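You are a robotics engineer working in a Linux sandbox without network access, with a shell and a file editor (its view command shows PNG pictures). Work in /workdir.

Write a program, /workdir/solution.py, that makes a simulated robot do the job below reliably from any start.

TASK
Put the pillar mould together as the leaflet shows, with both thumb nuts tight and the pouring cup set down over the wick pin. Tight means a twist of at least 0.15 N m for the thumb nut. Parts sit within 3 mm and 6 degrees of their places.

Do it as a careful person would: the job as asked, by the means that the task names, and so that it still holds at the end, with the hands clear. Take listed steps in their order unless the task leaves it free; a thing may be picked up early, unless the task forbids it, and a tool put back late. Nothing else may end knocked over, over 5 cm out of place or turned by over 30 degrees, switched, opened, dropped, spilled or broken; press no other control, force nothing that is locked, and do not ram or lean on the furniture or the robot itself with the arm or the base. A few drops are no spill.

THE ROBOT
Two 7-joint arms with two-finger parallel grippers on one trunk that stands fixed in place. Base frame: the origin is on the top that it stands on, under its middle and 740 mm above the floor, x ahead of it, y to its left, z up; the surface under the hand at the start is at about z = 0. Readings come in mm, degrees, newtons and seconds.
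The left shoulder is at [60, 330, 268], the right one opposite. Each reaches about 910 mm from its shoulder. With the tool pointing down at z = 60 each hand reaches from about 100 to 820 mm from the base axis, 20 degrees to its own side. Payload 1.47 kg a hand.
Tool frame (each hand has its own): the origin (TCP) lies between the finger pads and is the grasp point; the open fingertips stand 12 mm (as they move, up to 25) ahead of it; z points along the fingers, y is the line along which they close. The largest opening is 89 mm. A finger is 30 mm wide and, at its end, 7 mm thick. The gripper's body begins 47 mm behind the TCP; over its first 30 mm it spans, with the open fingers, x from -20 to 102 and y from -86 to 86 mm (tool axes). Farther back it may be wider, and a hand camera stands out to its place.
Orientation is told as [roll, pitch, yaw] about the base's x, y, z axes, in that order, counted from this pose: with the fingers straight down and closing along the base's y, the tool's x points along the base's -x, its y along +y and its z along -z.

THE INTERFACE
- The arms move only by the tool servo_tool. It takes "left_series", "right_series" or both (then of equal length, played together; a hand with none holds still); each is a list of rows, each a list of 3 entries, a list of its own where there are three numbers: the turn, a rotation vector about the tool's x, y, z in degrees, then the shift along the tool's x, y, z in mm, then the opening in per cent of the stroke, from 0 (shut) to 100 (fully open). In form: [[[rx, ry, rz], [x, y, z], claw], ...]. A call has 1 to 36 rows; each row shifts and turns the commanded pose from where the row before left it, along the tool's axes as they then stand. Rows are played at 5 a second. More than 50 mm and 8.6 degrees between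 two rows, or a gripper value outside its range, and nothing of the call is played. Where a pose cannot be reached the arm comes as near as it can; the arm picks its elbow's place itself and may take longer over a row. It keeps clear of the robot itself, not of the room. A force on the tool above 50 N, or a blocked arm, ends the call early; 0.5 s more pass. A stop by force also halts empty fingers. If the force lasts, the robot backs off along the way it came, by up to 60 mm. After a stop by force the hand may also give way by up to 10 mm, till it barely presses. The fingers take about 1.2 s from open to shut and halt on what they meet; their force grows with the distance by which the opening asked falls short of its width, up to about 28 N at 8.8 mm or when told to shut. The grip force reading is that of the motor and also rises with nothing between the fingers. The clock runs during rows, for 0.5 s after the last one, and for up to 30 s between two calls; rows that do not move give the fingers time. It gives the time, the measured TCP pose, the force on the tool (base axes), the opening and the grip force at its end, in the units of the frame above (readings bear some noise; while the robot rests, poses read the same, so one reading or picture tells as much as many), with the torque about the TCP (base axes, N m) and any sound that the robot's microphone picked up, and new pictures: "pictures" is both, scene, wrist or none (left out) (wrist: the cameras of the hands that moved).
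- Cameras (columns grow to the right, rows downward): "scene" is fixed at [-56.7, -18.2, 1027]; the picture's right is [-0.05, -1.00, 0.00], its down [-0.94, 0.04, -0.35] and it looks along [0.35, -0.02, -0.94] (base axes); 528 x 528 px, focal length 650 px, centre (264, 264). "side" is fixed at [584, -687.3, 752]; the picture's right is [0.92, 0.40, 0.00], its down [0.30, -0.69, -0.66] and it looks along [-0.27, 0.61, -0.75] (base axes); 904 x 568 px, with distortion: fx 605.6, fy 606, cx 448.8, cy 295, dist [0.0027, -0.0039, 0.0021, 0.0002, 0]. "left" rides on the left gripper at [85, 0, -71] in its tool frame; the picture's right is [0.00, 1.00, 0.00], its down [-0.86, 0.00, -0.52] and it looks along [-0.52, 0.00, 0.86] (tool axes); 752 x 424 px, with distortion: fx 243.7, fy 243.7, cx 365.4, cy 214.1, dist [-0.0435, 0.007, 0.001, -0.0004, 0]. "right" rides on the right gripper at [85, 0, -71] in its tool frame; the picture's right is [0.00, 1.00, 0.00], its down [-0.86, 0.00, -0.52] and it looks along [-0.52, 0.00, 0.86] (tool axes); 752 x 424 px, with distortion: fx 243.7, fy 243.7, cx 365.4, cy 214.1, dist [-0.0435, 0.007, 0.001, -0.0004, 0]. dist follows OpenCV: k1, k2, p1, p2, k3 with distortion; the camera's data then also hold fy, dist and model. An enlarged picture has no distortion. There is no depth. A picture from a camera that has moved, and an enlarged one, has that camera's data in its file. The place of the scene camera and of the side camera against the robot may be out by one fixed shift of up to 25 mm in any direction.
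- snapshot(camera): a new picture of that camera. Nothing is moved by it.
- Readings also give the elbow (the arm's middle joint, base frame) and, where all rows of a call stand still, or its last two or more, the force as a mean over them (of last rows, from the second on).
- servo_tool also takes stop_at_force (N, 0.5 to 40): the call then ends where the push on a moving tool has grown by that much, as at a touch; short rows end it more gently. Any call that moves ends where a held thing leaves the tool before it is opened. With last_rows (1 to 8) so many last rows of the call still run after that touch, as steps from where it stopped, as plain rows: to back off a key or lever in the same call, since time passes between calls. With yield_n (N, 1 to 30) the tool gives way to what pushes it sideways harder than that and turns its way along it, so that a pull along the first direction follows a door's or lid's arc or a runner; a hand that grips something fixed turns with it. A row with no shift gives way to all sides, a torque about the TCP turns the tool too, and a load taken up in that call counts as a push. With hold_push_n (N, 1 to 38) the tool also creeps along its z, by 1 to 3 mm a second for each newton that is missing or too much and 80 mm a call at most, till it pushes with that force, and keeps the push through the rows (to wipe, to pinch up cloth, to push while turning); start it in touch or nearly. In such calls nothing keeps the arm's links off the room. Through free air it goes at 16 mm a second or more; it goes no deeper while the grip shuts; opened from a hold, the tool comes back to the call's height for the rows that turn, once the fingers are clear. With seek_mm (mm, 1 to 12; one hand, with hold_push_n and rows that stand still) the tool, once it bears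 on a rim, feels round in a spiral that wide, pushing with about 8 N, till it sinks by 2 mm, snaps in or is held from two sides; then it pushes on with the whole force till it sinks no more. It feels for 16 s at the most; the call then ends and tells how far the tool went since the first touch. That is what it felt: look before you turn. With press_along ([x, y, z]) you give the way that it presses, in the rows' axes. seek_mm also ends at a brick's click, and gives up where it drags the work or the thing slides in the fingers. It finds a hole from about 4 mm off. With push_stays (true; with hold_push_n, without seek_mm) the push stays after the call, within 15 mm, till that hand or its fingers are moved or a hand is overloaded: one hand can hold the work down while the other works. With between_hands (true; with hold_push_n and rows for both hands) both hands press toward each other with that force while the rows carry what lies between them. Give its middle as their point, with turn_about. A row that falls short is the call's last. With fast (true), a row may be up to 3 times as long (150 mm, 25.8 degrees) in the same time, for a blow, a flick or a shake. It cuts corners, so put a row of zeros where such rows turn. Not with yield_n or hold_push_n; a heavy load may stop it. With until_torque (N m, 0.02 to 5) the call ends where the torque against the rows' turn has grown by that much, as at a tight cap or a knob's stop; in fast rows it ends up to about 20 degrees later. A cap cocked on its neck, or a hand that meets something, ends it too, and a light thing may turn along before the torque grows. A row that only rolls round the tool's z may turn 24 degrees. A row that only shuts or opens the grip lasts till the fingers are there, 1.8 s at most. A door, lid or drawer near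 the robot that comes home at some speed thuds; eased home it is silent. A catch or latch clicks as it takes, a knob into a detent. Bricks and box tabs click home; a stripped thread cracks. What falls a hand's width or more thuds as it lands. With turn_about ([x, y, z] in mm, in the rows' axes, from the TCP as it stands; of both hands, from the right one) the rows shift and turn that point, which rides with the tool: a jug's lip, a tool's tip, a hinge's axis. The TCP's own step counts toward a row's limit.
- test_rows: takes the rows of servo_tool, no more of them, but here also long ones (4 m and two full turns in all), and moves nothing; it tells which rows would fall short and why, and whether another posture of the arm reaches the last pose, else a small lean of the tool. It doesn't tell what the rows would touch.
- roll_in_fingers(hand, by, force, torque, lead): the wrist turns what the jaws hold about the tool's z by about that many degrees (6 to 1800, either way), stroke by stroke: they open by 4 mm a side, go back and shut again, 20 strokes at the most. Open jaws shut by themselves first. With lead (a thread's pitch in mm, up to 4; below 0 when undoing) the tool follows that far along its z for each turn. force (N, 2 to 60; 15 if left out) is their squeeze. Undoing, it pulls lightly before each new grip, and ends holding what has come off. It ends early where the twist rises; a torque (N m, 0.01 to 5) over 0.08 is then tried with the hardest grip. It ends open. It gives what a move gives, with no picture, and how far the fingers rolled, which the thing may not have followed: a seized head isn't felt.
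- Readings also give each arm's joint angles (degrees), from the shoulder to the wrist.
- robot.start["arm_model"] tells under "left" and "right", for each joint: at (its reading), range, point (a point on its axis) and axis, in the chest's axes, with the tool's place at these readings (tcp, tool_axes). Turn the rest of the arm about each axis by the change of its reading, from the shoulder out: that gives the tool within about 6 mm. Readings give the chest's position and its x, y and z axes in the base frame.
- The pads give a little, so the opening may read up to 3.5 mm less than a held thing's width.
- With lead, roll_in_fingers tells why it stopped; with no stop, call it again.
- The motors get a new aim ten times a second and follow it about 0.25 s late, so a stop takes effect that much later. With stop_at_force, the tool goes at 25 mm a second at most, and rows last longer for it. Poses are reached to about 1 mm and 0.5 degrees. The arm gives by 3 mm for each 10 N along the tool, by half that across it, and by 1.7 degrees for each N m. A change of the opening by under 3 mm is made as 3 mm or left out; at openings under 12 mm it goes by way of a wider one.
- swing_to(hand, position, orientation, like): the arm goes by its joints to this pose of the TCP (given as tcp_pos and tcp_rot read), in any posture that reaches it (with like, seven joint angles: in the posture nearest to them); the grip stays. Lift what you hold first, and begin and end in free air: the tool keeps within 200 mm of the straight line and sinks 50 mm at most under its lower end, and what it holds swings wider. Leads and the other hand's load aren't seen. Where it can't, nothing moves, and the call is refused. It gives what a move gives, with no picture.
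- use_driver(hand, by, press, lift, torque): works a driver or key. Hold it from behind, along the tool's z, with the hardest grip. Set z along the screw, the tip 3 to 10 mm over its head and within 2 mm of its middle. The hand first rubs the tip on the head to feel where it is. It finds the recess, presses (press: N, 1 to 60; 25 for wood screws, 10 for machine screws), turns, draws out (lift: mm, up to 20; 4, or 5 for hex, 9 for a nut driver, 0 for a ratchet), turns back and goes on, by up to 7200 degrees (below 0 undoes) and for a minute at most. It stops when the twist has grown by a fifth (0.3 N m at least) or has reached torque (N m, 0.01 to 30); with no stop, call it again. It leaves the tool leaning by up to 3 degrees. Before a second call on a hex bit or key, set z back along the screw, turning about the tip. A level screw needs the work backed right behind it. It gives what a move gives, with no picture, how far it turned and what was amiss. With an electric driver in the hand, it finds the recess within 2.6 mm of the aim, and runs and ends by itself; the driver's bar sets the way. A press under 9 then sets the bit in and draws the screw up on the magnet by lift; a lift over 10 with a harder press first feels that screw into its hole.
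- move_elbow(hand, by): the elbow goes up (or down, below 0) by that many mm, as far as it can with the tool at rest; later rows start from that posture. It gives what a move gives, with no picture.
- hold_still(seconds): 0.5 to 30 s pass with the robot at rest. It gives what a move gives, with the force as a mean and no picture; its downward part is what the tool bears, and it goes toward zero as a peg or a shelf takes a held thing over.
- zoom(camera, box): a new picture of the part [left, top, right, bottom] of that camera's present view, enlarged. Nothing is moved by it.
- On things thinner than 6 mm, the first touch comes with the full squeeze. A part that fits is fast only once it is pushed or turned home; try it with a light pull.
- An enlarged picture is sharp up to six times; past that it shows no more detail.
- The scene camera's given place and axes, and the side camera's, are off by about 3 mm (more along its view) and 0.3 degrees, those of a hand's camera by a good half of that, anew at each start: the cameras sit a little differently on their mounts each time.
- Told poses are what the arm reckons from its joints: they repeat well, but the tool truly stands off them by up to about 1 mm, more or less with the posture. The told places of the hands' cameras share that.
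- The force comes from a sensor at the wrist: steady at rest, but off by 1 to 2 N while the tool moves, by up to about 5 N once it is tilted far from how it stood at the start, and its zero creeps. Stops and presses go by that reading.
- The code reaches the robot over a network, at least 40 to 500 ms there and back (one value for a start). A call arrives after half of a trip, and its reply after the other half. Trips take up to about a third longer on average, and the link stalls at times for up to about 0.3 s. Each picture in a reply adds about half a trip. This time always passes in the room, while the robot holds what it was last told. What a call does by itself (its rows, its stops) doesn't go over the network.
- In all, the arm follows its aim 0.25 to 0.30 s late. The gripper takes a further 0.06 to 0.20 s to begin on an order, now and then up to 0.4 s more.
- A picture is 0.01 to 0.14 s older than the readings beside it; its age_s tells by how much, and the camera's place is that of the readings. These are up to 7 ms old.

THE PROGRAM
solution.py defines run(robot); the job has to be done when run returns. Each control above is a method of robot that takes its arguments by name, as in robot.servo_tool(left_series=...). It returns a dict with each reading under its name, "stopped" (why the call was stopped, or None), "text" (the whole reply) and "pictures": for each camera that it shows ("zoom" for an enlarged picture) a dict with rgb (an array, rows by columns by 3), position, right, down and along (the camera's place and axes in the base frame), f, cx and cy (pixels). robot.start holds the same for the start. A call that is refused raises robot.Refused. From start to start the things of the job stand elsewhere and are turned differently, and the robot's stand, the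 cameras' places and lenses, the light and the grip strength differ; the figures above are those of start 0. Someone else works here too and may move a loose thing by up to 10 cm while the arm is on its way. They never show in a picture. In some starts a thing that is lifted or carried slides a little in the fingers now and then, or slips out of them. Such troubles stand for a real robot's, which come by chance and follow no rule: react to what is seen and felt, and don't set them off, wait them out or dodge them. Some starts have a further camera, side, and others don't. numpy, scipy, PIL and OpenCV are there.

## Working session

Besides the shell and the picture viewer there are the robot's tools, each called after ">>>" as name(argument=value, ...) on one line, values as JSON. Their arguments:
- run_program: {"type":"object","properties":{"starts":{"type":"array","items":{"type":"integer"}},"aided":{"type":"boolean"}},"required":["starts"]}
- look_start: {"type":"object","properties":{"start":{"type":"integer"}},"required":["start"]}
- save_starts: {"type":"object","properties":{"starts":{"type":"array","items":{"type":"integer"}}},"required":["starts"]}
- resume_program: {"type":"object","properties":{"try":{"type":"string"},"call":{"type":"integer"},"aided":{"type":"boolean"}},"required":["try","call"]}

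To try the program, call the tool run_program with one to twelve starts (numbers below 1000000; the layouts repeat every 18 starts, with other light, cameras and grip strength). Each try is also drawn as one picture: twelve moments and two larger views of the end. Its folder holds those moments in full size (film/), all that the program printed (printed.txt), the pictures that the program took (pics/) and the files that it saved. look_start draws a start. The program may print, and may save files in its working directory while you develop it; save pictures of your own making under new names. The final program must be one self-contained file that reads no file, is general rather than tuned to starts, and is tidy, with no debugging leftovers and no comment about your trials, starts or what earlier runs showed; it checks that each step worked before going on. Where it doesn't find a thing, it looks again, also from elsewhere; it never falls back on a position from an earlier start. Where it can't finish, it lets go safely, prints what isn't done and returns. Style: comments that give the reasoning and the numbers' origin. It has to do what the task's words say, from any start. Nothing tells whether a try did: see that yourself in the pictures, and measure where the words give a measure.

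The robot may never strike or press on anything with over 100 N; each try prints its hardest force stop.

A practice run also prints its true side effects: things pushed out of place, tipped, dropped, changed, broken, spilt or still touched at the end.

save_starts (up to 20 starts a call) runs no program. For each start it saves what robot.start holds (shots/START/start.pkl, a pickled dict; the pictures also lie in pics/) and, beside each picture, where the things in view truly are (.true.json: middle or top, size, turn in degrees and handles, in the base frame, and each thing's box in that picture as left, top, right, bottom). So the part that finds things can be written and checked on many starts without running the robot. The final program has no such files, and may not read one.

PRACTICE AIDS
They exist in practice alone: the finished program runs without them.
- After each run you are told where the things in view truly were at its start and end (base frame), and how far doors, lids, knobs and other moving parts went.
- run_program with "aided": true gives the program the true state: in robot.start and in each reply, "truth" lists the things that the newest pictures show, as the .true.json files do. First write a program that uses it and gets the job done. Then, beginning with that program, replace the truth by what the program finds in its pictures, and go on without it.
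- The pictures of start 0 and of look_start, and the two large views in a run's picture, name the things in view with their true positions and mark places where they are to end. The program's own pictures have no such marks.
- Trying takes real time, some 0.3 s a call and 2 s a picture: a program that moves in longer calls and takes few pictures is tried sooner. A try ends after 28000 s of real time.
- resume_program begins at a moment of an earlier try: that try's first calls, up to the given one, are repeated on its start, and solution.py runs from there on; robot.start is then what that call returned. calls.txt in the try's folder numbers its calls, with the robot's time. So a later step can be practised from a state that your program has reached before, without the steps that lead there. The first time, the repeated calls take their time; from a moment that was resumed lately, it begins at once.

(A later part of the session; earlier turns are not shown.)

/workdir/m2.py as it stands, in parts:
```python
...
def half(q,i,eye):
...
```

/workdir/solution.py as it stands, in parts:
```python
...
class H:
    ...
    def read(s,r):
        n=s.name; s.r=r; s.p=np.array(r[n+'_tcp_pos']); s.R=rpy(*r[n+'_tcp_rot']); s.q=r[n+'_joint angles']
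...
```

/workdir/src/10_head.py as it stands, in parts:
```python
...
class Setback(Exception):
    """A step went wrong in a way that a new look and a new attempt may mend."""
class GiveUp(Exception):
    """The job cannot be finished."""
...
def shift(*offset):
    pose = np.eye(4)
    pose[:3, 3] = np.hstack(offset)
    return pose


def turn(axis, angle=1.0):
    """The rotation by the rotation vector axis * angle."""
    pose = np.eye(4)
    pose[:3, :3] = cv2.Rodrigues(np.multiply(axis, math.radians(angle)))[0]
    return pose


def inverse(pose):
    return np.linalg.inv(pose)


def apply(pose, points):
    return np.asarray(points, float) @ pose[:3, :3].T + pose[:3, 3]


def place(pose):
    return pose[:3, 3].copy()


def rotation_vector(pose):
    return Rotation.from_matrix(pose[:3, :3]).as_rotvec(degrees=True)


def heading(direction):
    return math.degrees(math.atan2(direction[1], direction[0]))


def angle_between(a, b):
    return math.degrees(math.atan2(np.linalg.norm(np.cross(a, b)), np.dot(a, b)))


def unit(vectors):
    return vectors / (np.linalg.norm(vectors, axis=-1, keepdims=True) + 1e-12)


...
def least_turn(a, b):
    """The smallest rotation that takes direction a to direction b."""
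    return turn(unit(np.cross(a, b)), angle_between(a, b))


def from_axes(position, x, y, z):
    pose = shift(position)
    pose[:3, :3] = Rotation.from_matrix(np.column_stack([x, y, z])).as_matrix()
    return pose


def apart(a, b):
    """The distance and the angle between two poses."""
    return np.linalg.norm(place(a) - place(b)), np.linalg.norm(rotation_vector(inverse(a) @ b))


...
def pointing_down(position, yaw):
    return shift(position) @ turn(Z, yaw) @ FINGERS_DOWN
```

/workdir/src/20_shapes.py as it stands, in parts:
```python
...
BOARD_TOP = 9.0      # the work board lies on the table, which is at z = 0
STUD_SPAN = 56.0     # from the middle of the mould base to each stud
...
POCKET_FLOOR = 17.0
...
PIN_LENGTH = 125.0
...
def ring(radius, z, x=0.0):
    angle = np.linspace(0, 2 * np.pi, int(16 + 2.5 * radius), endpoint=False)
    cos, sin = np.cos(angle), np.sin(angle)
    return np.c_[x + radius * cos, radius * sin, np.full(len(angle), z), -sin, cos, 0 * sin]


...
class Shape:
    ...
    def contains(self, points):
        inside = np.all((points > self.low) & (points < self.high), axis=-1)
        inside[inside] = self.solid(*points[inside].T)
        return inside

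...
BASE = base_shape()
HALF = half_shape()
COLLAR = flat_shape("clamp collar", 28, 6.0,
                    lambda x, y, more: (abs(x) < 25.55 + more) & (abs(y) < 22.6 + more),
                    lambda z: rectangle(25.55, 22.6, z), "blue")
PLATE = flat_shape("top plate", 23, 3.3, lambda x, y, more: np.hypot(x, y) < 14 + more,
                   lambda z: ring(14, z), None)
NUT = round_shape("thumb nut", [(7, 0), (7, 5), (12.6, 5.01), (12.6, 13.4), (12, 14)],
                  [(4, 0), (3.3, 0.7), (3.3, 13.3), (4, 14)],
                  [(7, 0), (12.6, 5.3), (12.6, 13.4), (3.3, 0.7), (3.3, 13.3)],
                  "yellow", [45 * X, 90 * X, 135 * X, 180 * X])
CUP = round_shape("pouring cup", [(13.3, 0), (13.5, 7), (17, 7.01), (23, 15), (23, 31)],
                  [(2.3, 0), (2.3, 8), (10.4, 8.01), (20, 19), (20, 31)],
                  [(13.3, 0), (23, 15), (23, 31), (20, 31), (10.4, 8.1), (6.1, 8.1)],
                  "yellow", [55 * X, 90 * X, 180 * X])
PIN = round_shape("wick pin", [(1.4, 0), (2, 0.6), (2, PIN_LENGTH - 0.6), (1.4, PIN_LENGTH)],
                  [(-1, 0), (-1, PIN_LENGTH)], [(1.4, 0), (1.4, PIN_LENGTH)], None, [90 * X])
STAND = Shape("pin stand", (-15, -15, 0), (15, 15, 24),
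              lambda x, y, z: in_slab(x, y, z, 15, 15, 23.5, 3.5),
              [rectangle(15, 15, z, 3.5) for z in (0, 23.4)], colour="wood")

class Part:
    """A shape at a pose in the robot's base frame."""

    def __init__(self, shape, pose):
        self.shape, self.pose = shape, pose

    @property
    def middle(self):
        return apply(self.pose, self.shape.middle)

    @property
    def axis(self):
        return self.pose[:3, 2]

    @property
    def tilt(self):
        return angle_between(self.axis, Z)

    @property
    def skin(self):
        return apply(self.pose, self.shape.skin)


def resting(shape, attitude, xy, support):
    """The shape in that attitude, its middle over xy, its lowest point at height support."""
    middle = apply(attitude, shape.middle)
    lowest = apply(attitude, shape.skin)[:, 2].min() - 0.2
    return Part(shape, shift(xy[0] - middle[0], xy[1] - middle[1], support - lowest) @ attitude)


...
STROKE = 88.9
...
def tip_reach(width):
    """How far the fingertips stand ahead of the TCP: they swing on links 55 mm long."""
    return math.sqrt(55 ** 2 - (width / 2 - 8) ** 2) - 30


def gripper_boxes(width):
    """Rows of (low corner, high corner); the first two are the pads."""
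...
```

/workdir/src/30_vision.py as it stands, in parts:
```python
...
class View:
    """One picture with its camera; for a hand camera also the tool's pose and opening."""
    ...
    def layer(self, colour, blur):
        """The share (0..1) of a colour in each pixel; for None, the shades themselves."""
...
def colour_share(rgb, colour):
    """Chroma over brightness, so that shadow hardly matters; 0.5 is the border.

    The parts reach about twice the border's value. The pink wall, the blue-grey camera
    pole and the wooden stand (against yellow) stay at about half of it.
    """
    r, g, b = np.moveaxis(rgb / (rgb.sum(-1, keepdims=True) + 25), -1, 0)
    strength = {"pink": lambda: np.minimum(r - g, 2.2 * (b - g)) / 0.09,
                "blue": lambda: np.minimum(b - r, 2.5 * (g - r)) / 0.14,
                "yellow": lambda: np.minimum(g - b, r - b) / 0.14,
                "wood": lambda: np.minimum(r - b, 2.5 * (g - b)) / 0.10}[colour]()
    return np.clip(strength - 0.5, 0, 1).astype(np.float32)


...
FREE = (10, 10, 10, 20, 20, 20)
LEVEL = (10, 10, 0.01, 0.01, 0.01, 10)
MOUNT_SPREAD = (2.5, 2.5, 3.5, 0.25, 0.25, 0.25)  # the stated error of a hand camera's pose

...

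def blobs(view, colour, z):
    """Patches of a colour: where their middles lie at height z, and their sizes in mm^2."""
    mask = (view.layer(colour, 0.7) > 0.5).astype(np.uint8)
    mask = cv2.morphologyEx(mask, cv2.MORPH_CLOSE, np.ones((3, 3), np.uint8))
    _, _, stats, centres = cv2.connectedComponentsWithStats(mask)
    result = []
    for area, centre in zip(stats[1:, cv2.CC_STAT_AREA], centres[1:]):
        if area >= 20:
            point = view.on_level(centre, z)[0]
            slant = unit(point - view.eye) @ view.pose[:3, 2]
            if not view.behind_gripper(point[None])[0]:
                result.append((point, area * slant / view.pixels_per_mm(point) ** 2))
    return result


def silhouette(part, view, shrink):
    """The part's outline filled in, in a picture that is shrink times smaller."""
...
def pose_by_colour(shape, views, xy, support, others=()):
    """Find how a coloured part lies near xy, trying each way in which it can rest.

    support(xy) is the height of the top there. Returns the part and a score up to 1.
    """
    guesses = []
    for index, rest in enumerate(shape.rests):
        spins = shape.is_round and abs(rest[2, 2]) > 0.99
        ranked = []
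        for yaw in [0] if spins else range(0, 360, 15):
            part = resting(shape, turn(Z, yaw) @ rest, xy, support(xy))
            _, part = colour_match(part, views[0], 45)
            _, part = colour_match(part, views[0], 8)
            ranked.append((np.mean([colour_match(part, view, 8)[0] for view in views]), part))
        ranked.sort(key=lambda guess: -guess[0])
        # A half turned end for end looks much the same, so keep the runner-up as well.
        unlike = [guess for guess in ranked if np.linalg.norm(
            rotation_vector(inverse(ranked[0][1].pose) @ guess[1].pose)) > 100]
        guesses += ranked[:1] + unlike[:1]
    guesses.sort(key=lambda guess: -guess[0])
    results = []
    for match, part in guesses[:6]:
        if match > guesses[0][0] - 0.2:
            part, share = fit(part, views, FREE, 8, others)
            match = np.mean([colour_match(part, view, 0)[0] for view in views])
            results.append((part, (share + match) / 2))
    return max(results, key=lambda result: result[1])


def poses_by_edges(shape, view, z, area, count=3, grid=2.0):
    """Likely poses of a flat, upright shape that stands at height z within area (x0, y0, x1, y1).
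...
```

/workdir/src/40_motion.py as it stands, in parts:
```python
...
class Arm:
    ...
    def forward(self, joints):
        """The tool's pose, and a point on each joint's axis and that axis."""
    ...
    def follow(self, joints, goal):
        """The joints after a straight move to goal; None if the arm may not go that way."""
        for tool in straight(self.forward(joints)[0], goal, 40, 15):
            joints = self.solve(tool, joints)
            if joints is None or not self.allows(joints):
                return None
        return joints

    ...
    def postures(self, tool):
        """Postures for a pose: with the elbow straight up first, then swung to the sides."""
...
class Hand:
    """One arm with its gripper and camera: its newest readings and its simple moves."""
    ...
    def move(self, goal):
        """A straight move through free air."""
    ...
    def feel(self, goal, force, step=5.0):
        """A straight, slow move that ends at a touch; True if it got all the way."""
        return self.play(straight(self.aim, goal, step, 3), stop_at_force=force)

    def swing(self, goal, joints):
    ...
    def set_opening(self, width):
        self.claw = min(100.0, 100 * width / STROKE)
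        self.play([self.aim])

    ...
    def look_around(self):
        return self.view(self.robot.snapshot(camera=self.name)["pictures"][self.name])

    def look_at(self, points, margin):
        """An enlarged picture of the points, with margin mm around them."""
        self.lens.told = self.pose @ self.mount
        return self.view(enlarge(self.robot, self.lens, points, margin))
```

```bash
cd /workdir; python3 - <<'EOF'
p='/workdir/src/30_vision.py'; s=open(p).read()
s=s.replace('''                "yellow": lambda: np.minimum(g - b, r - b) / 0.14,
                "wood": lambda: np.minimum(r - b, 2.5 * (g - b)) / 0.10}[colour]()''','''                "yellow": lambda: np.minimum(g - b, r - b) / 0.14}[colour]()''')
s=s.replace('''LEVEL = (10, 10, 0.01, 0.01, 0.01, 10)
''','''RESTING = (10, 10, 1.5, 0.3, 0.3, 10)
LEVEL = (10, 10, 0.01, 0.01, 0.01, 10)
''')
s=s.replace('''def blobs(view, colour, z):
    """Patches of a colour: where their middles lie at height z, and their sizes in mm^2."""
    mask = (view.layer(colour, 0.7) > 0.5).astype(np.uint8)
    mask = cv2.morphologyEx(mask, cv2.MORPH_CLOSE, np.ones((3, 3), np.uint8))
''','''def refit(part, views, reach, others=()):
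    """Fit a part that most likely still rests as it did, but may have tilted."""
    rested, share = fit(part, views, RESTING, reach, others)
    if share > 0.8:
        return rested, share
    tilted, tilted_share = fit(part, views, FREE, reach, others)
    return (tilted, tilted_share) if tilted_share > share + 0.08 else (rested, share)


def blobs(view, colour, z, known):
    """Patches of a colour that are no known part: their middles at height z and sizes in mm^2."""
    mask = (view.layer(colour, 0.7) > 0.5).astype(np.uint8)
    mask = cv2.morphologyEx(mask, cv2.MORPH_CLOSE, np.ones((3, 3), np.uint8))
    for part in known:
        if part.shape.colour == colour or part.shape is STAND:  # wood may pass for yellow
            mask[cv2.dilate(silhouette(part, view, 1), np.ones((7, 7), np.uint8)) > 0] = 0
''')
s=s.replace('''            part, share = fit(part, views, FREE, 8, others)
''','''            part, share = refit(part, views, 8, others)
''')
open(p,'w').write(s)
p='/workdir/src/20_shapes.py'; s=open(p).read()
s=s.replace(''', colour="wood")''',')')
s=s.replace('''    @property
    def skin(self):
        return apply(self.pose, self.shape.skin)
''','''    @property
    def skin(self):
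        return apply(self.pose, self.shape.skin)

    @property
    def corners(self):
        return apply(self.pose, list(itertools.product(*zip(self.shape.low, self.shape.high))))
''')
open(p,'w').write(s)
EOF
cat > src/50_bench.py <<'EOF'
# ----------------------------------------------------------------------------------------
# Grasps
# ----------------------------------------------------------------------------------------

class Grasp:
    """A way to hold a shape. pose is the tool's in the part's frame; tip is where the shut
    fingers end. Of two grasps that both work, the one with less cost is taken."""

    def __init__(self, tip, closing, approach, width, cost=0.0):
        self.pose = from_axes(tip - tip_reach(width) * approach,
                              np.cross(closing, approach), closing, approach)
        self.width, self.cost = width, cost


class Load:
    """A part in the fingers; pose is the part's in the tool's frame."""

    def __init__(self, shape, grasp):
        self.shape, self.grasp, self.pose = shape, grasp, inverse(grasp.pose)

    def at(self, tool):
        return Part(self.shape, tool @ self.pose)


def around(step):
    return [turn(Z, angle) for angle in range(0, 360, step)]


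def grasps_from_above(shape):
    """The grasps with which an upright part can be put into the mould."""
    if shape is HALF:
        # By the narrow end, set back so that the 30 mm pads miss the other half.
        return [Grasp((0, 17, 62), s * X, -Z, 50) for s in (1, -1)]
    if shape is COLLAR:
        # Off its middle: the palm comes down as far as the wick pin's top.
        return [Grasp((x, 0, 1), s * Y, -Z, 56) for x in (29, -29) for s in (1, -1)]
    if shape is PLATE:
        return [Grasp((0, 0, 1), s * Y, -Z, 46) for s in (1, -1)]
    height, width = {NUT: (3.5, 25.4), CUP: (14, 46), PIN: (PIN_LENGTH - 30, 4)}[shape]
    return [Grasp((0, 0, height), spin[:3, 1], -Z, width) for spin in around(30)]


def grasps_from_any_side(part):
    """Grasps for standing a part up or fetching it out of a tight place."""
    shape = part.shape
    if shape is HALF:  # where the pads close on it, the closing direction, the width
        holds = [((0, 11, 60), X, 50), ((0, 11, 20), X, 56),
                 ((17, 11, 60), Y, 22), ((-17, 11, 60), Y, 22)]
    elif shape.is_round:
        height, width = {NUT: (9.5, 25.4), CUP: (22, 46), PIN: (PIN_LENGTH - 18, 4)}[shape]
        level = unit(np.cross(part.pose[2, :3], Z))  # across the axis, parallel to the table
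        on_end = abs(part.axis[2]) > 0.98
        holds = [((0, 0, height), closing, width)
                 for closing in ([spin[:3, 0] for spin in around(45)[:4]] if on_end else [level])]
    else:
        holds = [((x, 0, 4), Y, shape.high[1] * 2) for x in (0, 40, -40)]
    depths = {HALF: (18, 8, 3), NUT: (8, 4), CUP: (14, 8), PIN: (1.2, -8)}.get(shape, (3,))
    grasps = []
    for point, closing, width in holds:
        if abs(part.pose[2, :3] @ closing) < 0.4:  # the fingers come down on both sides
            for angle in range(0, 360, 15):
                approach = turn(closing, angle)[:3, :3] @ -Z
                lean = angle_between(part.pose[:3, :3] @ approach, -Z)
                if lean < 65:
                    grasps += [Grasp(point + depth * approach, s * closing, approach, width,
                                     cost=rank + (lean / 40) ** 2)
                               for rank, depth in enumerate(depths) for s in (1, -1)]
    return grasps


# ----------------------------------------------------------------------------------------
# What stands on the bench, and how the arms keep clear of it
# ----------------------------------------------------------------------------------------

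TRAVEL_HEIGHT = 168.0  # the wick pin ends at 140, and a swing sags a little


def box_corners(boxes):
    return np.array([corner for box in boxes for corner in itertools.product(*box.T)])


def lowest_point(tool, load):
    points = apply(tool, box_corners(gripper_boxes(load.grasp.width if load else 0)))
    return (np.vstack([points, load.at(tool).corners]) if load else points)[:, 2].min()


def raised(tool, load=None):
    """The pose above tool in which hand and load pass over everything on the board."""
    return shift(0, 0, max(0, TRAVEL_HEIGHT - lowest_point(tool, load))) @ tool


def gripper_gap(tool, width, cloud):
    """The distance from the gripper to the nearest of the points, up to 25 mm."""
    boxes = gripper_boxes(width)
    local = apply(inverse(tool), cloud)
    local = local[np.all((local > boxes[:, 0].min(0) - 25) & (local < boxes[:, 1].max(0) + 25), 1)]
    outside = np.maximum(boxes[:, 0] - local[:, None], local[:, None] - boxes[:, 1]).clip(0)
    return math.sqrt(np.square(outside).sum(2).min(initial=25 ** 2))


def post(xy, radius, low, high):
    return np.vstack([ring(radius, z)[::4, :3] + (*xy, 0) for z in np.arange(low, high, 10)])


class Bench:
    """The mould base with what is fixed around it, the loose parts and the fitted ones.

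    The base's frame has x along the board and y away from the robot. The board, the pin's
    stand and the leaflet are placed in that frame, as measured in pictures.
    """

    def __init__(self, hands):
        self.base = None
        self.loose = []
        self.fitted = {}  # step: the part's pose in the base's frame
        self.columns = np.vstack([post(hand.arm.shoulder[:2], 68, 0, 200) for hand in hands])
        # The scene camera's pole stands on the origin, with a foot and a bracket.
        self.pole = np.vstack([post((0, 0), 55, 0, 60), post((40, 0), 35, 55, 110),
                               post((-10, 0), 35, 60, 700)])

    def set_base(self, base):
        self.base = Part(BASE, base.pose @ turn(Z, 0 if base.pose[0, 1] > 0 else 180))

    @property
    def stand(self):
        return Part(STAND, self.base.pose @ shift(-150, 50, 0))

    def local(self, xy):
        return apply(inverse(self.base.pose), (xy[0], xy[1], 0))[:2]

    def support(self, xy):
        """The height of the top under xy: the board is 800 by 320."""
        along, across = self.local(xy)
        return BOARD_TOP if abs(along) < 400 and -150 < across < 170 else 0.0

    def may_hold_a_part(self, xy):
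        """Leaves out the leaflet, the walls and the floor, which bear the parts' colours too."""
        along, across = self.local(xy)
        return xy[0] > 20 and abs(along) < 560 and across < (190 if abs(along) < 250 else 300)

    def in_mould(self, step):
        return Part(step.shape, self.base.pose @ self.fitted[step])

    def parts(self, without=None):
        if self.base is None:
            return []
        parts = [self.base, self.stand, *self.loose, *map(self.in_mould, self.fitted)]
        return [part for part in parts if part is not without]

    def furniture(self):
        if self.base is None:
            return self.pole
        # The leaflet leans back from 185 mm behind the base to a height of 265.
        leaflet = [(x, 185 + 195 * t, 265 * t - BOARD_TOP)
                   for x in range(-240, 241, 15) for t in np.linspace(0, 1, 25)]
        return np.vstack([self.pole, apply(self.base.pose, leaflet)])

    def cloud(self, without=None):
        """Points on everything that a gripper must not meet."""
        return np.vstack([self.columns, self.furniture(),
                          *(part.skin[::2] for part in self.parts(without))])

    def floor_gap(self, tool, width):
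        corners = apply(tool, box_corners(gripper_boxes(width)))
        return min(corner[2] - self.support(corner) for corner in corners[np.argsort(corners[:, 2])[:24]])


class Planner:
    """Judges poses and postures against the bench as it is now."""

    def __init__(self, bench, without=None):
        self.bench, self.cloud = bench, bench.cloud(without)
        self.tree = cKDTree(self.cloud[len(bench.columns):])
        self.known = {}

    def links_clear(self, hand, joints, other_joints):
        spheres = hand.arm.spheres(joints)[2:]
        others = hand.other.arm.spheres(other_joints)
        gaps = np.linalg.norm(spheres[:, None, :3] - others[:, :3], axis=2) - others[:, 3]
        room = np.minimum.reduce([gaps.min(1), self.tree.query(spheres[:, :3])[0],
                                  spheres[:, 2] - BOARD_TOP])
        return np.all(room > spheres[:, 3])

    def way_down(self, hand, top, tool, other_joints):
        """A posture at top from which the arm can come straight to tool, and the one there."""
        for joints in hand.arm.postures(top):
            low = hand.arm.follow(joints, tool)
            if low is not None and all(self.links_clear(hand, q, other_joints)
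                                       for q in (joints, low)):
                return joints, low
        return None, None

    def swing_clear(self, hand, start, end):
        """Whether hand and load stay in free air while the joints go evenly from start to end."""
        for joints in np.linspace(start, end, 12)[1:]:
            tool = hand.arm.forward(joints)[0]
            if not (abs(hand.arm.spheres(joints)[3, 1]) < Arm.ELBOW_SPREAD + 10
                    and lowest_point(tool, hand.load) > TRAVEL_HEIGHT - 22
                    and gripper_gap(tool, hand.width, self.cloud) > 5
                    and self.links_clear(hand, joints, hand.other.joints)):
                return False
        return True

    def room(self, tool, width, play):
        """The least gap around the gripper while it shuts on width from play mm wider."""
        if self.bench.floor_gap(tool, width) < 0.6:
            return 0.0
        return min(gripper_gap(tool, opening, self.cloud) for opening in (width, width + play))

    def cost(self, hand, tool, load, play):
        """How awkward it is to take or leave the load with the tool at that pose."""
        key = (hand.name, load.grasp.width, play, *np.round(tool[:3].ravel(), 2))
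        if key not in self.known:
            self.known[key] = math.inf
            gap = self.room(tool, load.grasp.width, play)
            if gap > 1.2:
                top, low = self.way_down(hand, raised(tool, load), tool, hand.other.parked)
                if top is not None:
                    slack = min(hand.arm.slack(top), hand.arm.slack(low))
                    radius = np.linalg.norm((place(tool) - hand.arm.shoulder)[:2])
                    self.known[key] = 12 / gap + 25 / slack + ((radius - 400) / 200) ** 2
        return self.known[key]
EOF
cat > src/60_job.py <<'EOF'
# ----------------------------------------------------------------------------------------
# The job
# ----------------------------------------------------------------------------------------

class Step:
    """One part of the leaflet. seats are its equally good poses in the base's frame; entry is
    how far above its seat it first meets the mould; push is the force that seats it."""

    def __init__(self, name, shape, seats, entry, push):
        self.name, self.shape, self.seats, self.entry, self.push = name, shape, seats, entry, push


def at_level(z, step, x=0.0):
    return [shift(x, 0, z) @ spin for spin in around(step)]


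PIN_DEPTH = 14.0
HALF_SEATS = [seat @ shift(0, 0.25, 0) for seat in at_level(POCKET_FLOOR, 180)]
PIN_STEP = Step("wick pin", PIN, at_level(POCKET_FLOOR - PIN_DEPTH, 30), PIN_DEPTH, 4)
STEPS = [
    PIN_STEP,
    Step("first mould half", HALF, HALF_SEATS, 8, 8),
    Step("second mould half", HALF, HALF_SEATS, 8, 8),
    Step("clamp collar", COLLAR, at_level(POCKET_FLOOR + 40, 180), 41, 8),
    Step("top plate", PLATE, at_level(POCKET_FLOOR + 80, 180), 24, 8),
    Step("first thumb nut", NUT, at_level(POCKET_FLOOR + 88, 30, STUD_SPAN), 16, 4),
    Step("second thumb nut", NUT, at_level(POCKET_FLOOR + 88, 30, -STUD_SPAN), 16, 4),
    Step("pouring cup", CUP, at_level(POCKET_FLOOR + 81, 30), 31, 4),
]
PICK_PLAY = 18.0     # how much wider than a part the fingers open to take it
RELEASE_PLAY = 9.0   # and to leave it: the studs leave no more room


class Job:
    def __init__(self, robot):
        self.robot = robot
        self.hands = [Hand(robot, "right"), Hand(robot, "left")]
        for hand, other in zip(self.hands, self.hands[::-1]):
            hand.other = other
            hand.parked = next(hand.arm.postures(self.parking(hand)))
        self.bench = Bench(self.hands)

    # -- moving ---------------------------------------------------------------------------

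    @staticmethod
    def parking(hand):
        return pointing_down((440, 400 * hand.side, 400), 180)

    @staticmethod
    def lookout(hand):
        return pointing_down((400, 220 * hand.side, 330), 180)

    def travel(self, hand, goal):
        """Up to the travelling height, across in a swing, and down to goal."""
        planner, top = Planner(self.bench), raised(goal, hand.load)
        if lowest_point(hand.pose, hand.load) < TRAVEL_HEIGHT - 5:
            hand.move(raised(hand.aim, hand.load))
        joints, _ = planner.way_down(hand, top, goal, hand.other.joints)
        if joints is None:
            raise Setback(f"the {hand.name} arm has no posture for a pose")
        if abs(joints - hand.joints).max() > 4:
            if not planner.swing_clear(hand, hand.joints, joints):
                lookout = self.lookout(hand)
                hand.swing(lookout, next(hand.arm.postures(lookout)))
            hand.swing(top, joints)
        if apart(hand.aim, goal) > (0.01, 0.01):
            hand.move(goal)

    def make_way_for(self, hand):
        if apart(hand.other.pose, self.parking(hand.other))[0] > 10:
            self.travel(hand.other, self.parking(hand.other))

    def viewpoints(self, hand, xy, z):
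        """Poses over xy with the fingers down that the hand can take, by the wrist's angle."""
        planner, found = Planner(self.bench), []
        for yaw in range(0, 360, 20):
            tool = pointing_down((*xy[:2], z), yaw)
            joints, _ = planner.way_down(hand, tool, tool, hand.other.parked)
            if joints is not None and gripper_gap(tool, STROKE, planner.cloud) > 10:
                found.append((joints[6], tool))
        return [tool for _, tool in sorted(found, key=lambda item: item[0])]

    # -- finding --------------------------------------------------------------------------

    def find_base(self):
        for hand in self.hands:
            self.travel(hand, self.lookout(hand))
        for hand in self.hands:
            view = hand.look_around()
            for _, guess in poses_by_edges(BASE, view, BOARD_TOP, (180, -300, 560, 300), count=2):
                base, share = fit(guess, [hand.look_at(guess.corners, 20)], RESTING, 8)
                if share > 0.5:
                    self.bench.set_base(resting(BASE, turn(Z, heading(base.pose[:3, 0])),
                                                base.middle, BOARD_TOP))
                    return
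        raise GiveUp("the mould base is not to be seen")

    def calibrate(self, hand):
        """Find how the camera sits on the hand, from three sides of the base, which stays put."""
        self.make_way_for(hand)
        poses = self.viewpoints(hand, self.bench.base.middle, 200)
        views = []
        for tool in (poses[2], poses[len(poses) // 2], poses[-3]):
            self.travel(hand, tool)
            views.append(hand.look_at(self.bench.base.skin[::20], 8))
        base, share = fit(self.bench.base, views, LEVEL, 8, calibrate=hand.camera)
        if share < 0.5:
            raise Setback("the pictures of the base do not agree")
        self.bench.set_base(base)

    def survey(self):
        """Find the loose parts anew."""
        bench = self.bench
        bench.loose = []
        for hand in self.hands:
            self.travel(hand, self.lookout(hand))
        views = {hand: hand.look_around() for hand in self.hands}
        self.find_coloured(views)
        self.find_plate(views)
        self.find_pin(views)

    def missing(self, shape):
        return (sum(step.shape is shape for step in STEPS)
                - sum(part.shape is shape for part in self.bench.parts()))

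    def note(self, part):
        """Add a part to the loose ones, unless it is one that is known already."""
        if not any(other.shape.contains(apply(inverse(other.pose), part.skin)).mean() > 0.3
                   or other.shape is part.shape and np.linalg.norm(other.middle - part.middle) < 10
                   for other in self.bench.parts()):
            self.bench.loose.append(part)

    def find_coloured(self, views):
        bench = self.bench
        for shapes, z in (([HALF], 40), ([COLLAR], 20), ([NUT, CUP], 20)):
            tried = []
            while any(map(self.missing, shapes)):
                spots = [(np.linalg.norm(point - view.eye), hand, point)
                         for hand, view in views.items()
                         for point, area in blobs(view, shapes[0].colour, z, bench.parts())
                         if area > 100 and bench.may_hold_a_part(point)
                         and all(h is not hand or np.linalg.norm(point - p) > 10 for h, p in tried)]
                if not spots:
                    break
                _, hand, point = min(spots, key=lambda spot: spot[0])
                tried.append((hand, point))
                view = hand.look_at(point, shapes[-1].radius + 25)
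                part, score = max((pose_by_colour(shape, [view], point[:2], bench.support,
                                                  bench.parts()) for shape in shapes),
                                  key=lambda result: result[1])
                if score > 0.55 and self.missing(part.shape):
                    self.note(part)

    def find_plate(self, views):
        """The plate is as grey as the base, so it is known by its edges alone."""
        if not self.missing(PLATE):
            return
        x, y = place(self.bench.base.pose)[:2]
        guesses = [(score, hand, guess) for hand, view in views.items() for score, guess in
                   poses_by_edges(PLATE, view, BOARD_TOP + 4, (60, y - 480, x + 240, y + 480))]
        for _, hand, guess in sorted(guesses, key=lambda item: -item[0])[:4]:
            part, share = fit(guess, [hand.look_at(guess.corners, 20)], (10, 10, 6, 1, 1, 10), 6,
                              self.bench.parts())
            if share > 0.6 and self.missing(PLATE):
                self.note(part)
                return

    def find_pin(self, views):
        guess = Part(PIN, self.bench.stand.pose @ shift(0, 0, 3))
        for hand in sorted(views, key=lambda h: np.linalg.norm(views[h].eye - guess.middle)):
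            if self.missing(PIN):
                part, share = fit(guess, [hand.look_at(guess.corners, 10)], (2, 2, 1, 1, 1, 0.1), 3,
                                  self.bench.parts())
                if share > 0.5:
                    self.bench.loose.append(part)

    # -- planning -------------------------------------------------------------------------

    def free_seats(self, step):
        taken = [pose for done, pose in self.bench.fitted.items() if done.shape is step.shape]
        return [seat for seat in step.seats
                if all(np.linalg.norm(apply(seat, step.shape.middle) - apply(pose, step.shape.middle))
                       > 10 for pose in taken)]

    def plan_fitting(self, step, part):
        """The cheapest (cost, hand, grasp, seat) that takes the part straight into the mould."""
        planner, best = Planner(self.bench, without=part), (math.inf, None, None, None)
        if part.tilt > 20:
            return best
        for hand, grasp in itertools.product(self.hands, grasps_from_above(step.shape)):
            load = Load(step.shape, grasp)
            pick = grasp.cost + planner.cost(hand, part.pose @ grasp.pose, load, PICK_PLAY)
            if pick < best[0]:
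                for seat in self.free_seats(step):
                    tool = self.bench.base.pose @ seat @ grasp.pose
                    cost = pick + planner.cost(hand, tool, load, RELEASE_PLAY)
                    if cost < best[0]:
                        best = (cost, hand, grasp, seat)
        return best

    # -- handling -------------------------------------------------------------------------

    def confirm(self, part, views, reach):
        """Refine a loose part's pose from close views."""
        found, share = refit(part, views, reach, self.bench.parts(without=part))
        if share < 0.55:
            raise Setback(f"the {part.shape.name} is not where it was")
        part.pose = found.pose

    def pick(self, hand, part, grasp):
        bench = self.bench

        def tool():
            pose = part.pose @ grasp.pose
            if angle_between(pose[:3, 2], -Z) < 2.5:  # no more than the error of the pictures
                pose = shift(place(pose)) @ least_turn(pose[:3, 2], -Z) @ shift(-place(pose)) @ pose
            return pose

        def poised():
            """Open fingers just above the part's top."""
            return shift(0, 0, part.skin[:, 2].max() + 12 - lowest_point(tool(), None)) @ tool()

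        self.make_way_for(hand)
        hand.set_opening(grasp.width + PICK_PLAY)
        # Two views from sides well apart give the part's height and tilt as well.
        self.travel(hand, min(self.viewpoints(hand, part.middle, 195), key=lambda pose:
                              abs(angle_between(pose[:3, 0], tool()[:3, 0]) - 70)))
        views = [hand.look_at(part.corners, 15)]
        self.confirm(part, views, 8)
        self.travel(hand, raised(tool()))
        if not hand.feel(poised(), 4, step=10):
            raise Setback(f"something is in the way above the {part.shape.name}")
        views.append(hand.look_at(part.corners, 10))
        self.confirm(part, views, 4)
        hand.move(poised())
        if not hand.feel(tool(), 4):
            raise Setback(f"the fingers touched something beside the {part.shape.name}")
        hand.set_opening(0)
        if not -4.5 < hand.width - grasp.width < 2.5 or hand.width < 0.5:
            raise Setback(f"the fingers did not close on the {part.shape.name}")
        hand.load = Load(part.shape, grasp)
        hand.load.pose = inverse(hand.pose) @ part.pose
        bench.loose.remove(part)
        hand.feel(shift(0, 0, 30) @ hand.aim, 12)

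    def sight(self, hand):
        """Measure the load in the fingers and the base, both from where the hand is now."""
        bench, load = self.bench, hand.load
        view = hand.look_at(load.at(hand.pose).skin[::10], 10)
        # The pads leave the part free to slide along their faces and to pivot between them.
        held, share = fit(load.at(view.tool), [view], (3, 0.4, 3, 0.5, 5, 0.5), 4, bench.parts(),
                          frame=view.tool @ shift(0, 0, 15))
        if share < 0.4:
            raise Setback(f"the {load.shape.name} is not in the fingers as it should be")
        load.pose = inverse(view.tool) @ held.pose
        view = hand.look_at(bench.base.skin[::20], 8)
        base, share = fit(bench.base, [view], LEVEL, 2, [held, *bench.parts(without=bench.base)])
        if share > 0.4:
            bench.set_base(base)

    def insert(self, hand, step, seat):
        bench = self.bench

        def tool(height, aside=0.0):
            return bench.base.pose @ seat @ shift(0, aside, height) @ inverse(hand.load.pose)

        aside = 3.0 if step.shape is HALF else 0.0
        self.travel(hand, raised(tool(0, aside), hand.load))
        self.sight(hand)
        hand.move(raised(tool(0, aside), hand.load))
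        if not hand.feel(tool(step.entry + 4, aside), 4):
            raise Setback(f"the {step.name} touched something above its place")
        for attempt in range(4):
            self.sight(hand)
            hand.move(tool(step.entry + 4))
            hand.feel(tool(-3), step.push, step=2.5)
            height = (hand.pose - tool(0))[2, 3]
            if height < 1.5 or step.shape is NUT and height < step.entry - 1:
                return
            hand.move(tool(step.entry + 4))
        raise Setback(f"the {step.name} does not go home")

    def release(self, hand):
        part = hand.load.at(hand.pose)
        hand.set_opening(hand.load.grasp.width + RELEASE_PLAY)
        hand.load = None
        hand.move(raised(hand.aim))
        return part

    def tighten(self, hand):
        for _ in range(4):
            reply = hand.read(self.robot.roll_in_fingers(hand=hand.name, by=1800, force=15,
                                                         torque=0.25, lead=1))
            hand.aim = hand.pose
            if "twist" in str(reply["stopped"]):
                break

    def do(self, step):
        plans = [(*self.plan_fitting(step, part), part)
                 for part in self.bench.loose if part.shape is step.shape]
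        cost, hand, grasp, seat, part = min(plans, key=lambda plan: plan[0])
        if cost == math.inf:
            raise GiveUp("no plan")
        self.pick(hand, part, grasp)
        self.insert(hand, step, seat)
        if step.shape is NUT:
            self.tighten(hand)
        part = self.release(hand)
        part, share = fit(part, [hand.look_at(part.corners, 10)], (3, 3, 3, 3, 3, 3), 3,
                          self.bench.parts())
        self.bench.fitted[step] = inverse(self.bench.base.pose) @ part.pose

    def run(self):
        self.find_base()
        for hand in self.hands[::-1]:
            self.calibrate(hand)
        self.survey()
        for step in STEPS:
            self.do(step)
        for hand in self.hands:
            self.travel(hand, self.parking(hand))


def run(robot):
    Job(robot).run()
EOF
cat > dbg.py <<'EOF'


# ======== development hooks (not part of the final program) ========
import time as _time, pickle as _pickle, traceback as _tb, sys as _sys
from PIL import Image as _Image
np.set_printoptions(precision=2, suppress=True, linewidth=200)
_N = {"call": 0, "fit": 0}
_SAVE = []
def _desc(p):
    return f"{p.shape.name} mid {p.middle} yaw {heading(p.pose[:3,0]):.2f} tilt {p.tilt:.2f}"
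def _who():
    f = _sys._getframe(2); names = []
    while f and len(names) < 3:
        if not f.f_code.co_name.startswith(("_", "<")): names.append(f.f_code.co_name)
        f = f.f_back
    return "<".join(names)
class _Spy:
    def __init__(s, robot): s.r = robot; s.start = robot.start; s.Refused = robot.Refused
    def __getattr__(s, name):
        def call(**kw):
            r = getattr(s.r, name)(**kw); _N["call"] += 1
            if name in ("zoom", "snapshot"):
                return r
            if name == "test_rows":
                print(f"#{_N['call']} test_rows {r['text'][:300]}"); return r
            for n in ("left", "right"):
                if kw.get("hand") == n or n + "_series" in kw:
                    opt = {k: v for k, v in kw.items() if k not in ("hand", "like", "position", "orientation") and "series" not in k}
                    extra = [l for l in r["text"].split("\n") if not l.startswith(("left_", "right_", "t:", "chest", "left joints", "right joints", "stopped in row"))]
                    print(f"#{_N['call']} t{r['t']:.0f} {_who()} {n[0].upper()} {r[n+'_tcp_pos']} {r[n+'_tcp_rot']} F{r[n+'_ft_force']} T{r[n+'_torque']} w{r[n+'_width']}"
                          + (f" q{[round(v) for v in r[n+'_joint angles']]}" if name == "swing_to" else "") + (f" {opt}" if opt else "")
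                          + (f" STOP {r['stopped'][:90]}" if r["stopped"] else "") + (f" {extra}" if extra else ""))
            return r
        return call
_fit = fit
def fit(part, views, spread, reach, others=(), frame=None, calibrate=None):
    fix0 = [v.camera.fix.copy() for v in views]
    out, share = _fit(part, views, spread, reach, others, frame, calibrate)
    who = _who()
    if "pose_by_colour" not in who:
        _N["fit"] += 1
        d = inverse(frame if frame is not None else shift(part.middle))
        m = d @ out.pose @ inverse(part.pose) @ inverse(d)
        print(f"   fit{_N['fit']} {who} {_desc(out)} share {share:.2f} moved {place(m)} {rotation_vector(m)}"
              + (f" fix {place(calibrate.fix)} {rotation_vector(calibrate.fix)}" if calibrate else ""))
        _SAVE.append(dict(n=_N["fit"], who=who, shape=part.shape.name, pose=part.pose, out=out.pose, share=share, spread=spread, reach=reach, frame=frame,
                          others=[(o.shape.name, o.pose) for o in others], views=[(v._id, f, v.camera.fix.copy()) for v, f in zip(views, fix0)]))
    return out, share
_pbc = pose_by_colour
def pose_by_colour(shape, views, xy, support, others=()):
    out, score = _pbc(shape, views, xy, support, others)
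    _N["fit"] += 1
    print(f"   fit{_N['fit']} by_colour {np.array(xy)} {_desc(out)} score {score:.2f}")
    _SAVE.append(dict(n=_N["fit"], who="colour", shape=shape.name, pose=out.pose, out=out.pose, share=score, xy=xy,
                      others=[(o.shape.name, o.pose) for o in others], views=[(v._id, v.camera.fix.copy(), v.camera.fix.copy()) for v in views]))
    return out, score
_VIEWS = []
_vinit = View.__init__
def _view_init(self, picture, camera, tool=None, width=None, gain=None):
    _vinit(self, picture, camera, tool, width, gain)
    self._id = len(_VIEWS)
    pic = dict(picture); pic["rgb"] = cv2.imencode(".png", np.ascontiguousarray(picture["rgb"]))[1]
    _VIEWS.append((pic, camera.name, tool, width, self.gain, _N["call"]))
View.__init__ = _view_init
_run = run
def run(robot):
    t = _time.process_time()
    try:
        _run(_Spy(robot))
    except Exception:
        print("CRASH", _tb.format_exc())
    print("cpu", round(_time.process_time() - t), "pictures", len(_VIEWS), "calls", _N["call"])
    _pickle.dump((_VIEWS, _SAVE), open("fits.pkl", "wb"))
EOF
cat > build.sh <<'EOF'
#!/bin/bash
cd /workdir
python3 - "$@" <<'PY'
import glob,sys
text="\n\n\n".join(open(f).read().strip("\n") for f in sorted(glob.glob("src/*.py")))+"\n"
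for extra in sys.argv[1:]: text+=open(extra+".py").read()
open("solution.py","w").write(text); compile(text,"solution.py","exec"); print(len(text.splitlines()),"lines")
PY
EOF
chmod +x build.sh; ./build.sh dbg
```

```text
1547 lines
```

>>> run_program(starts=[0], aided=true)

```text
start 0: the program ran to its end; ended at 197 s after 108 calls; force stops 0; side effects: pillar half1 is still touched; picture: runs/006_start0/film.png
truly, at the start (base frame, mm): wick pin middle [413.0, 80.0, 75.0], turned -90.0 degrees; mould half middle [295.0, 269.0, 49.0], turned 142.0 degrees; mould half middle [234.0, -104.0, 49.0], turned -166.0 degrees; clamp collar middle [298.0, -290.0, 21.0], turned -90.0 degrees; top plate middle [403.0, -290.0, 21.0], turned -90.0 degrees; pouring cup middle [461.0, 184.0, 25.0], turned 28.0 degrees; thumb nut middle [457.0, -33.0, 16.0], turned 145.0 degrees; thumb nut middle [491.0, -408.0, 16.0], turned 124.0 degrees; pillar mould leaflet middle [646.0, -57.0, 133.0], turned -90.0 degrees; mould base middle [363.0, -70.0, 70.0], turned -90.0 degrees; grey work board middle [373.0, -70.0, 17.0], turned -90.0 degrees
truly, at the end (base frame, mm): wick pin middle [364.0, -69.0, 75.0], turned -103.0 degrees; mould half middle [372.0, -70.0, 147.0], turned -90.0 degrees; mould half middle [352.0, -70.0, 67.0], turned 90.0 degrees; clamp collar middle [298.0, -290.0, 21.0], turned -90.0 degrees; top plate middle [403.0, -290.0, 21.0], turned -90.0 degrees; pouring cup middle [461.0, 184.0, 25.0], turned 28.0 degrees; thumb nut middle [457.0, -33.0, 16.0], turned 145.0 degrees; thumb nut middle [491.0, -408.0, 16.0], turned 124.0 degrees; mould base middle [363.0, -70.0, 70.0], turned -90.0 degrees; grey work board middle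 [373.0, -70.0, 17.0], turned -90.0 degrees; pillar mould leaflet middle [646.0, -57.0, 133.0], turned -90.0 degrees
w 141.57 tilt 0.05 share 0.94 moved [-0.05  1.95 -0.18] [ 0.02  0.02 -0.13]
#96 t172 swing<travel<pick R [290.8, 264.9, 192.7] [0.1, 0.0, -128.5] F[0.1, -0.4, 0.1] T[0.07, 0.01, 0.02] w68.0 q[69, 36, 0, 73, 0, 71, 17]
#97 t176 play<feel<pick R [290.8, 264.9, 125.2] [0.1, 0.0, -128.4] F[-0.2, -0.1, 0.2] T[0.02, -0.03, 0.02] w68.0 {'stop_at_force': 4}
   fit35 refit<confirm<pick mould half mid [294.93 269.35  48.33] yaw 141.64 tilt 0.12 share 0.96 moved [ 0.26 -0.32 -0.49] [ 0.   -0.12  0.07]
#99 t178 play<move<pick R [290.8, 265.0, 125.3] [0.1, 0.0, -128.4] F[-0.1, -0.3, 0.4] T[0.05, -0.02, 0.02] w68.0
#100 t180 play<feel<pick R [291.2, 264.5, 92.7] [0.1, 0.0, -128.4] F[0.0, -0.1, 0.0] T[0.03, -0.01, 0.02] w68.0 {'stop_at_force': 4}
#101 t182 play<set_opening<pick R [291.5, 264.7, 93.8] [0.0, 0.1, -128.4] F[-0.2, -1.0, 2.5] T[0.0, 0.01, 0.02] w46.0
#102 t185 play<feel<pick R [291.1, 264.9, 122.9] [0.1, 0.1, -128.4] F[-0.1, -0.2, -0.6] T[0.04, -0.02, 0.02] w46.0 {'stop_at_force': 12}
#103 t186 play<move<travel R [290.7, 265.0, 253.5] [0.0, 0.1, -128.4] F[0.1, -0.2, -0.7] T[0.04, 0.01, 0.03] w46.0
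#104 t191 swing<travel<insert R [381.7, -70.6, 253.7] [-0.1, 0.0, 0.2] F[0.0, -0.2, -0.8] T[0.04, -0.01, 0.02] w46.0 q[41, -12, -2, 125, -1, 67, -141]
   fit36 sight<insert<do mould half mid [381.48 -69.92 202.47] yaw -89.40 tilt 2.65 share 0.56 moved [-6.47  0.46  6.33] [-0.54  2.6  -0.39]
   fit37 sight<insert<do mould base mid [362.81 -69.41  69.49] yaw -89.82 tilt 0.01 share 0.94 moved [0.57 1.48 0.  ] [-0.  -0.   0.1]
#107 t193 play<move<insert R [374.9, -69.5, 259.7] [-0.3, -2.7, -0.4] F[-0.1, -0.4, -0.7] T[0.07, -0.02, 0.03] w46.0
#108 t197 play<feel<insert R [376.0, -69.4, 193.0] [-0.7, -2.7, -0.4] F[0.0, -0.3, -0.7] T[0.06, -0.02, 0.02] w46.0 {'stop_at_force': 4} STOP stopped in row 16 (right hand): the force on the tool changed by as much as was asked; the
CRASH Traceback (most recent call last):
  File "solution.py", line 1543, in run
    _run(_Spy(robot))
    ~~~~^^^^^^^^^^^^^
  File "solution.py", line 1474, in run
    Job(robot).run()
    ~~~~~~~~~~~~~~^^
  File "solution.py", line 1468, in run
    self.do(step)
    ~~~~~~~^^^^^^
  File "solution.py", line 1454, in do
    self.insert(hand, step, seat)
    ~~~~~~~~~~~^^^^^^^^^^^^^^^^^^
  File "solution.py", line 1421, in insert
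    raise Setback(f"the {step.name} touched something above its place")
<run_path>.Setback: the second mould half touched something above its place

cpu 17 pictures 42 calls 108
```

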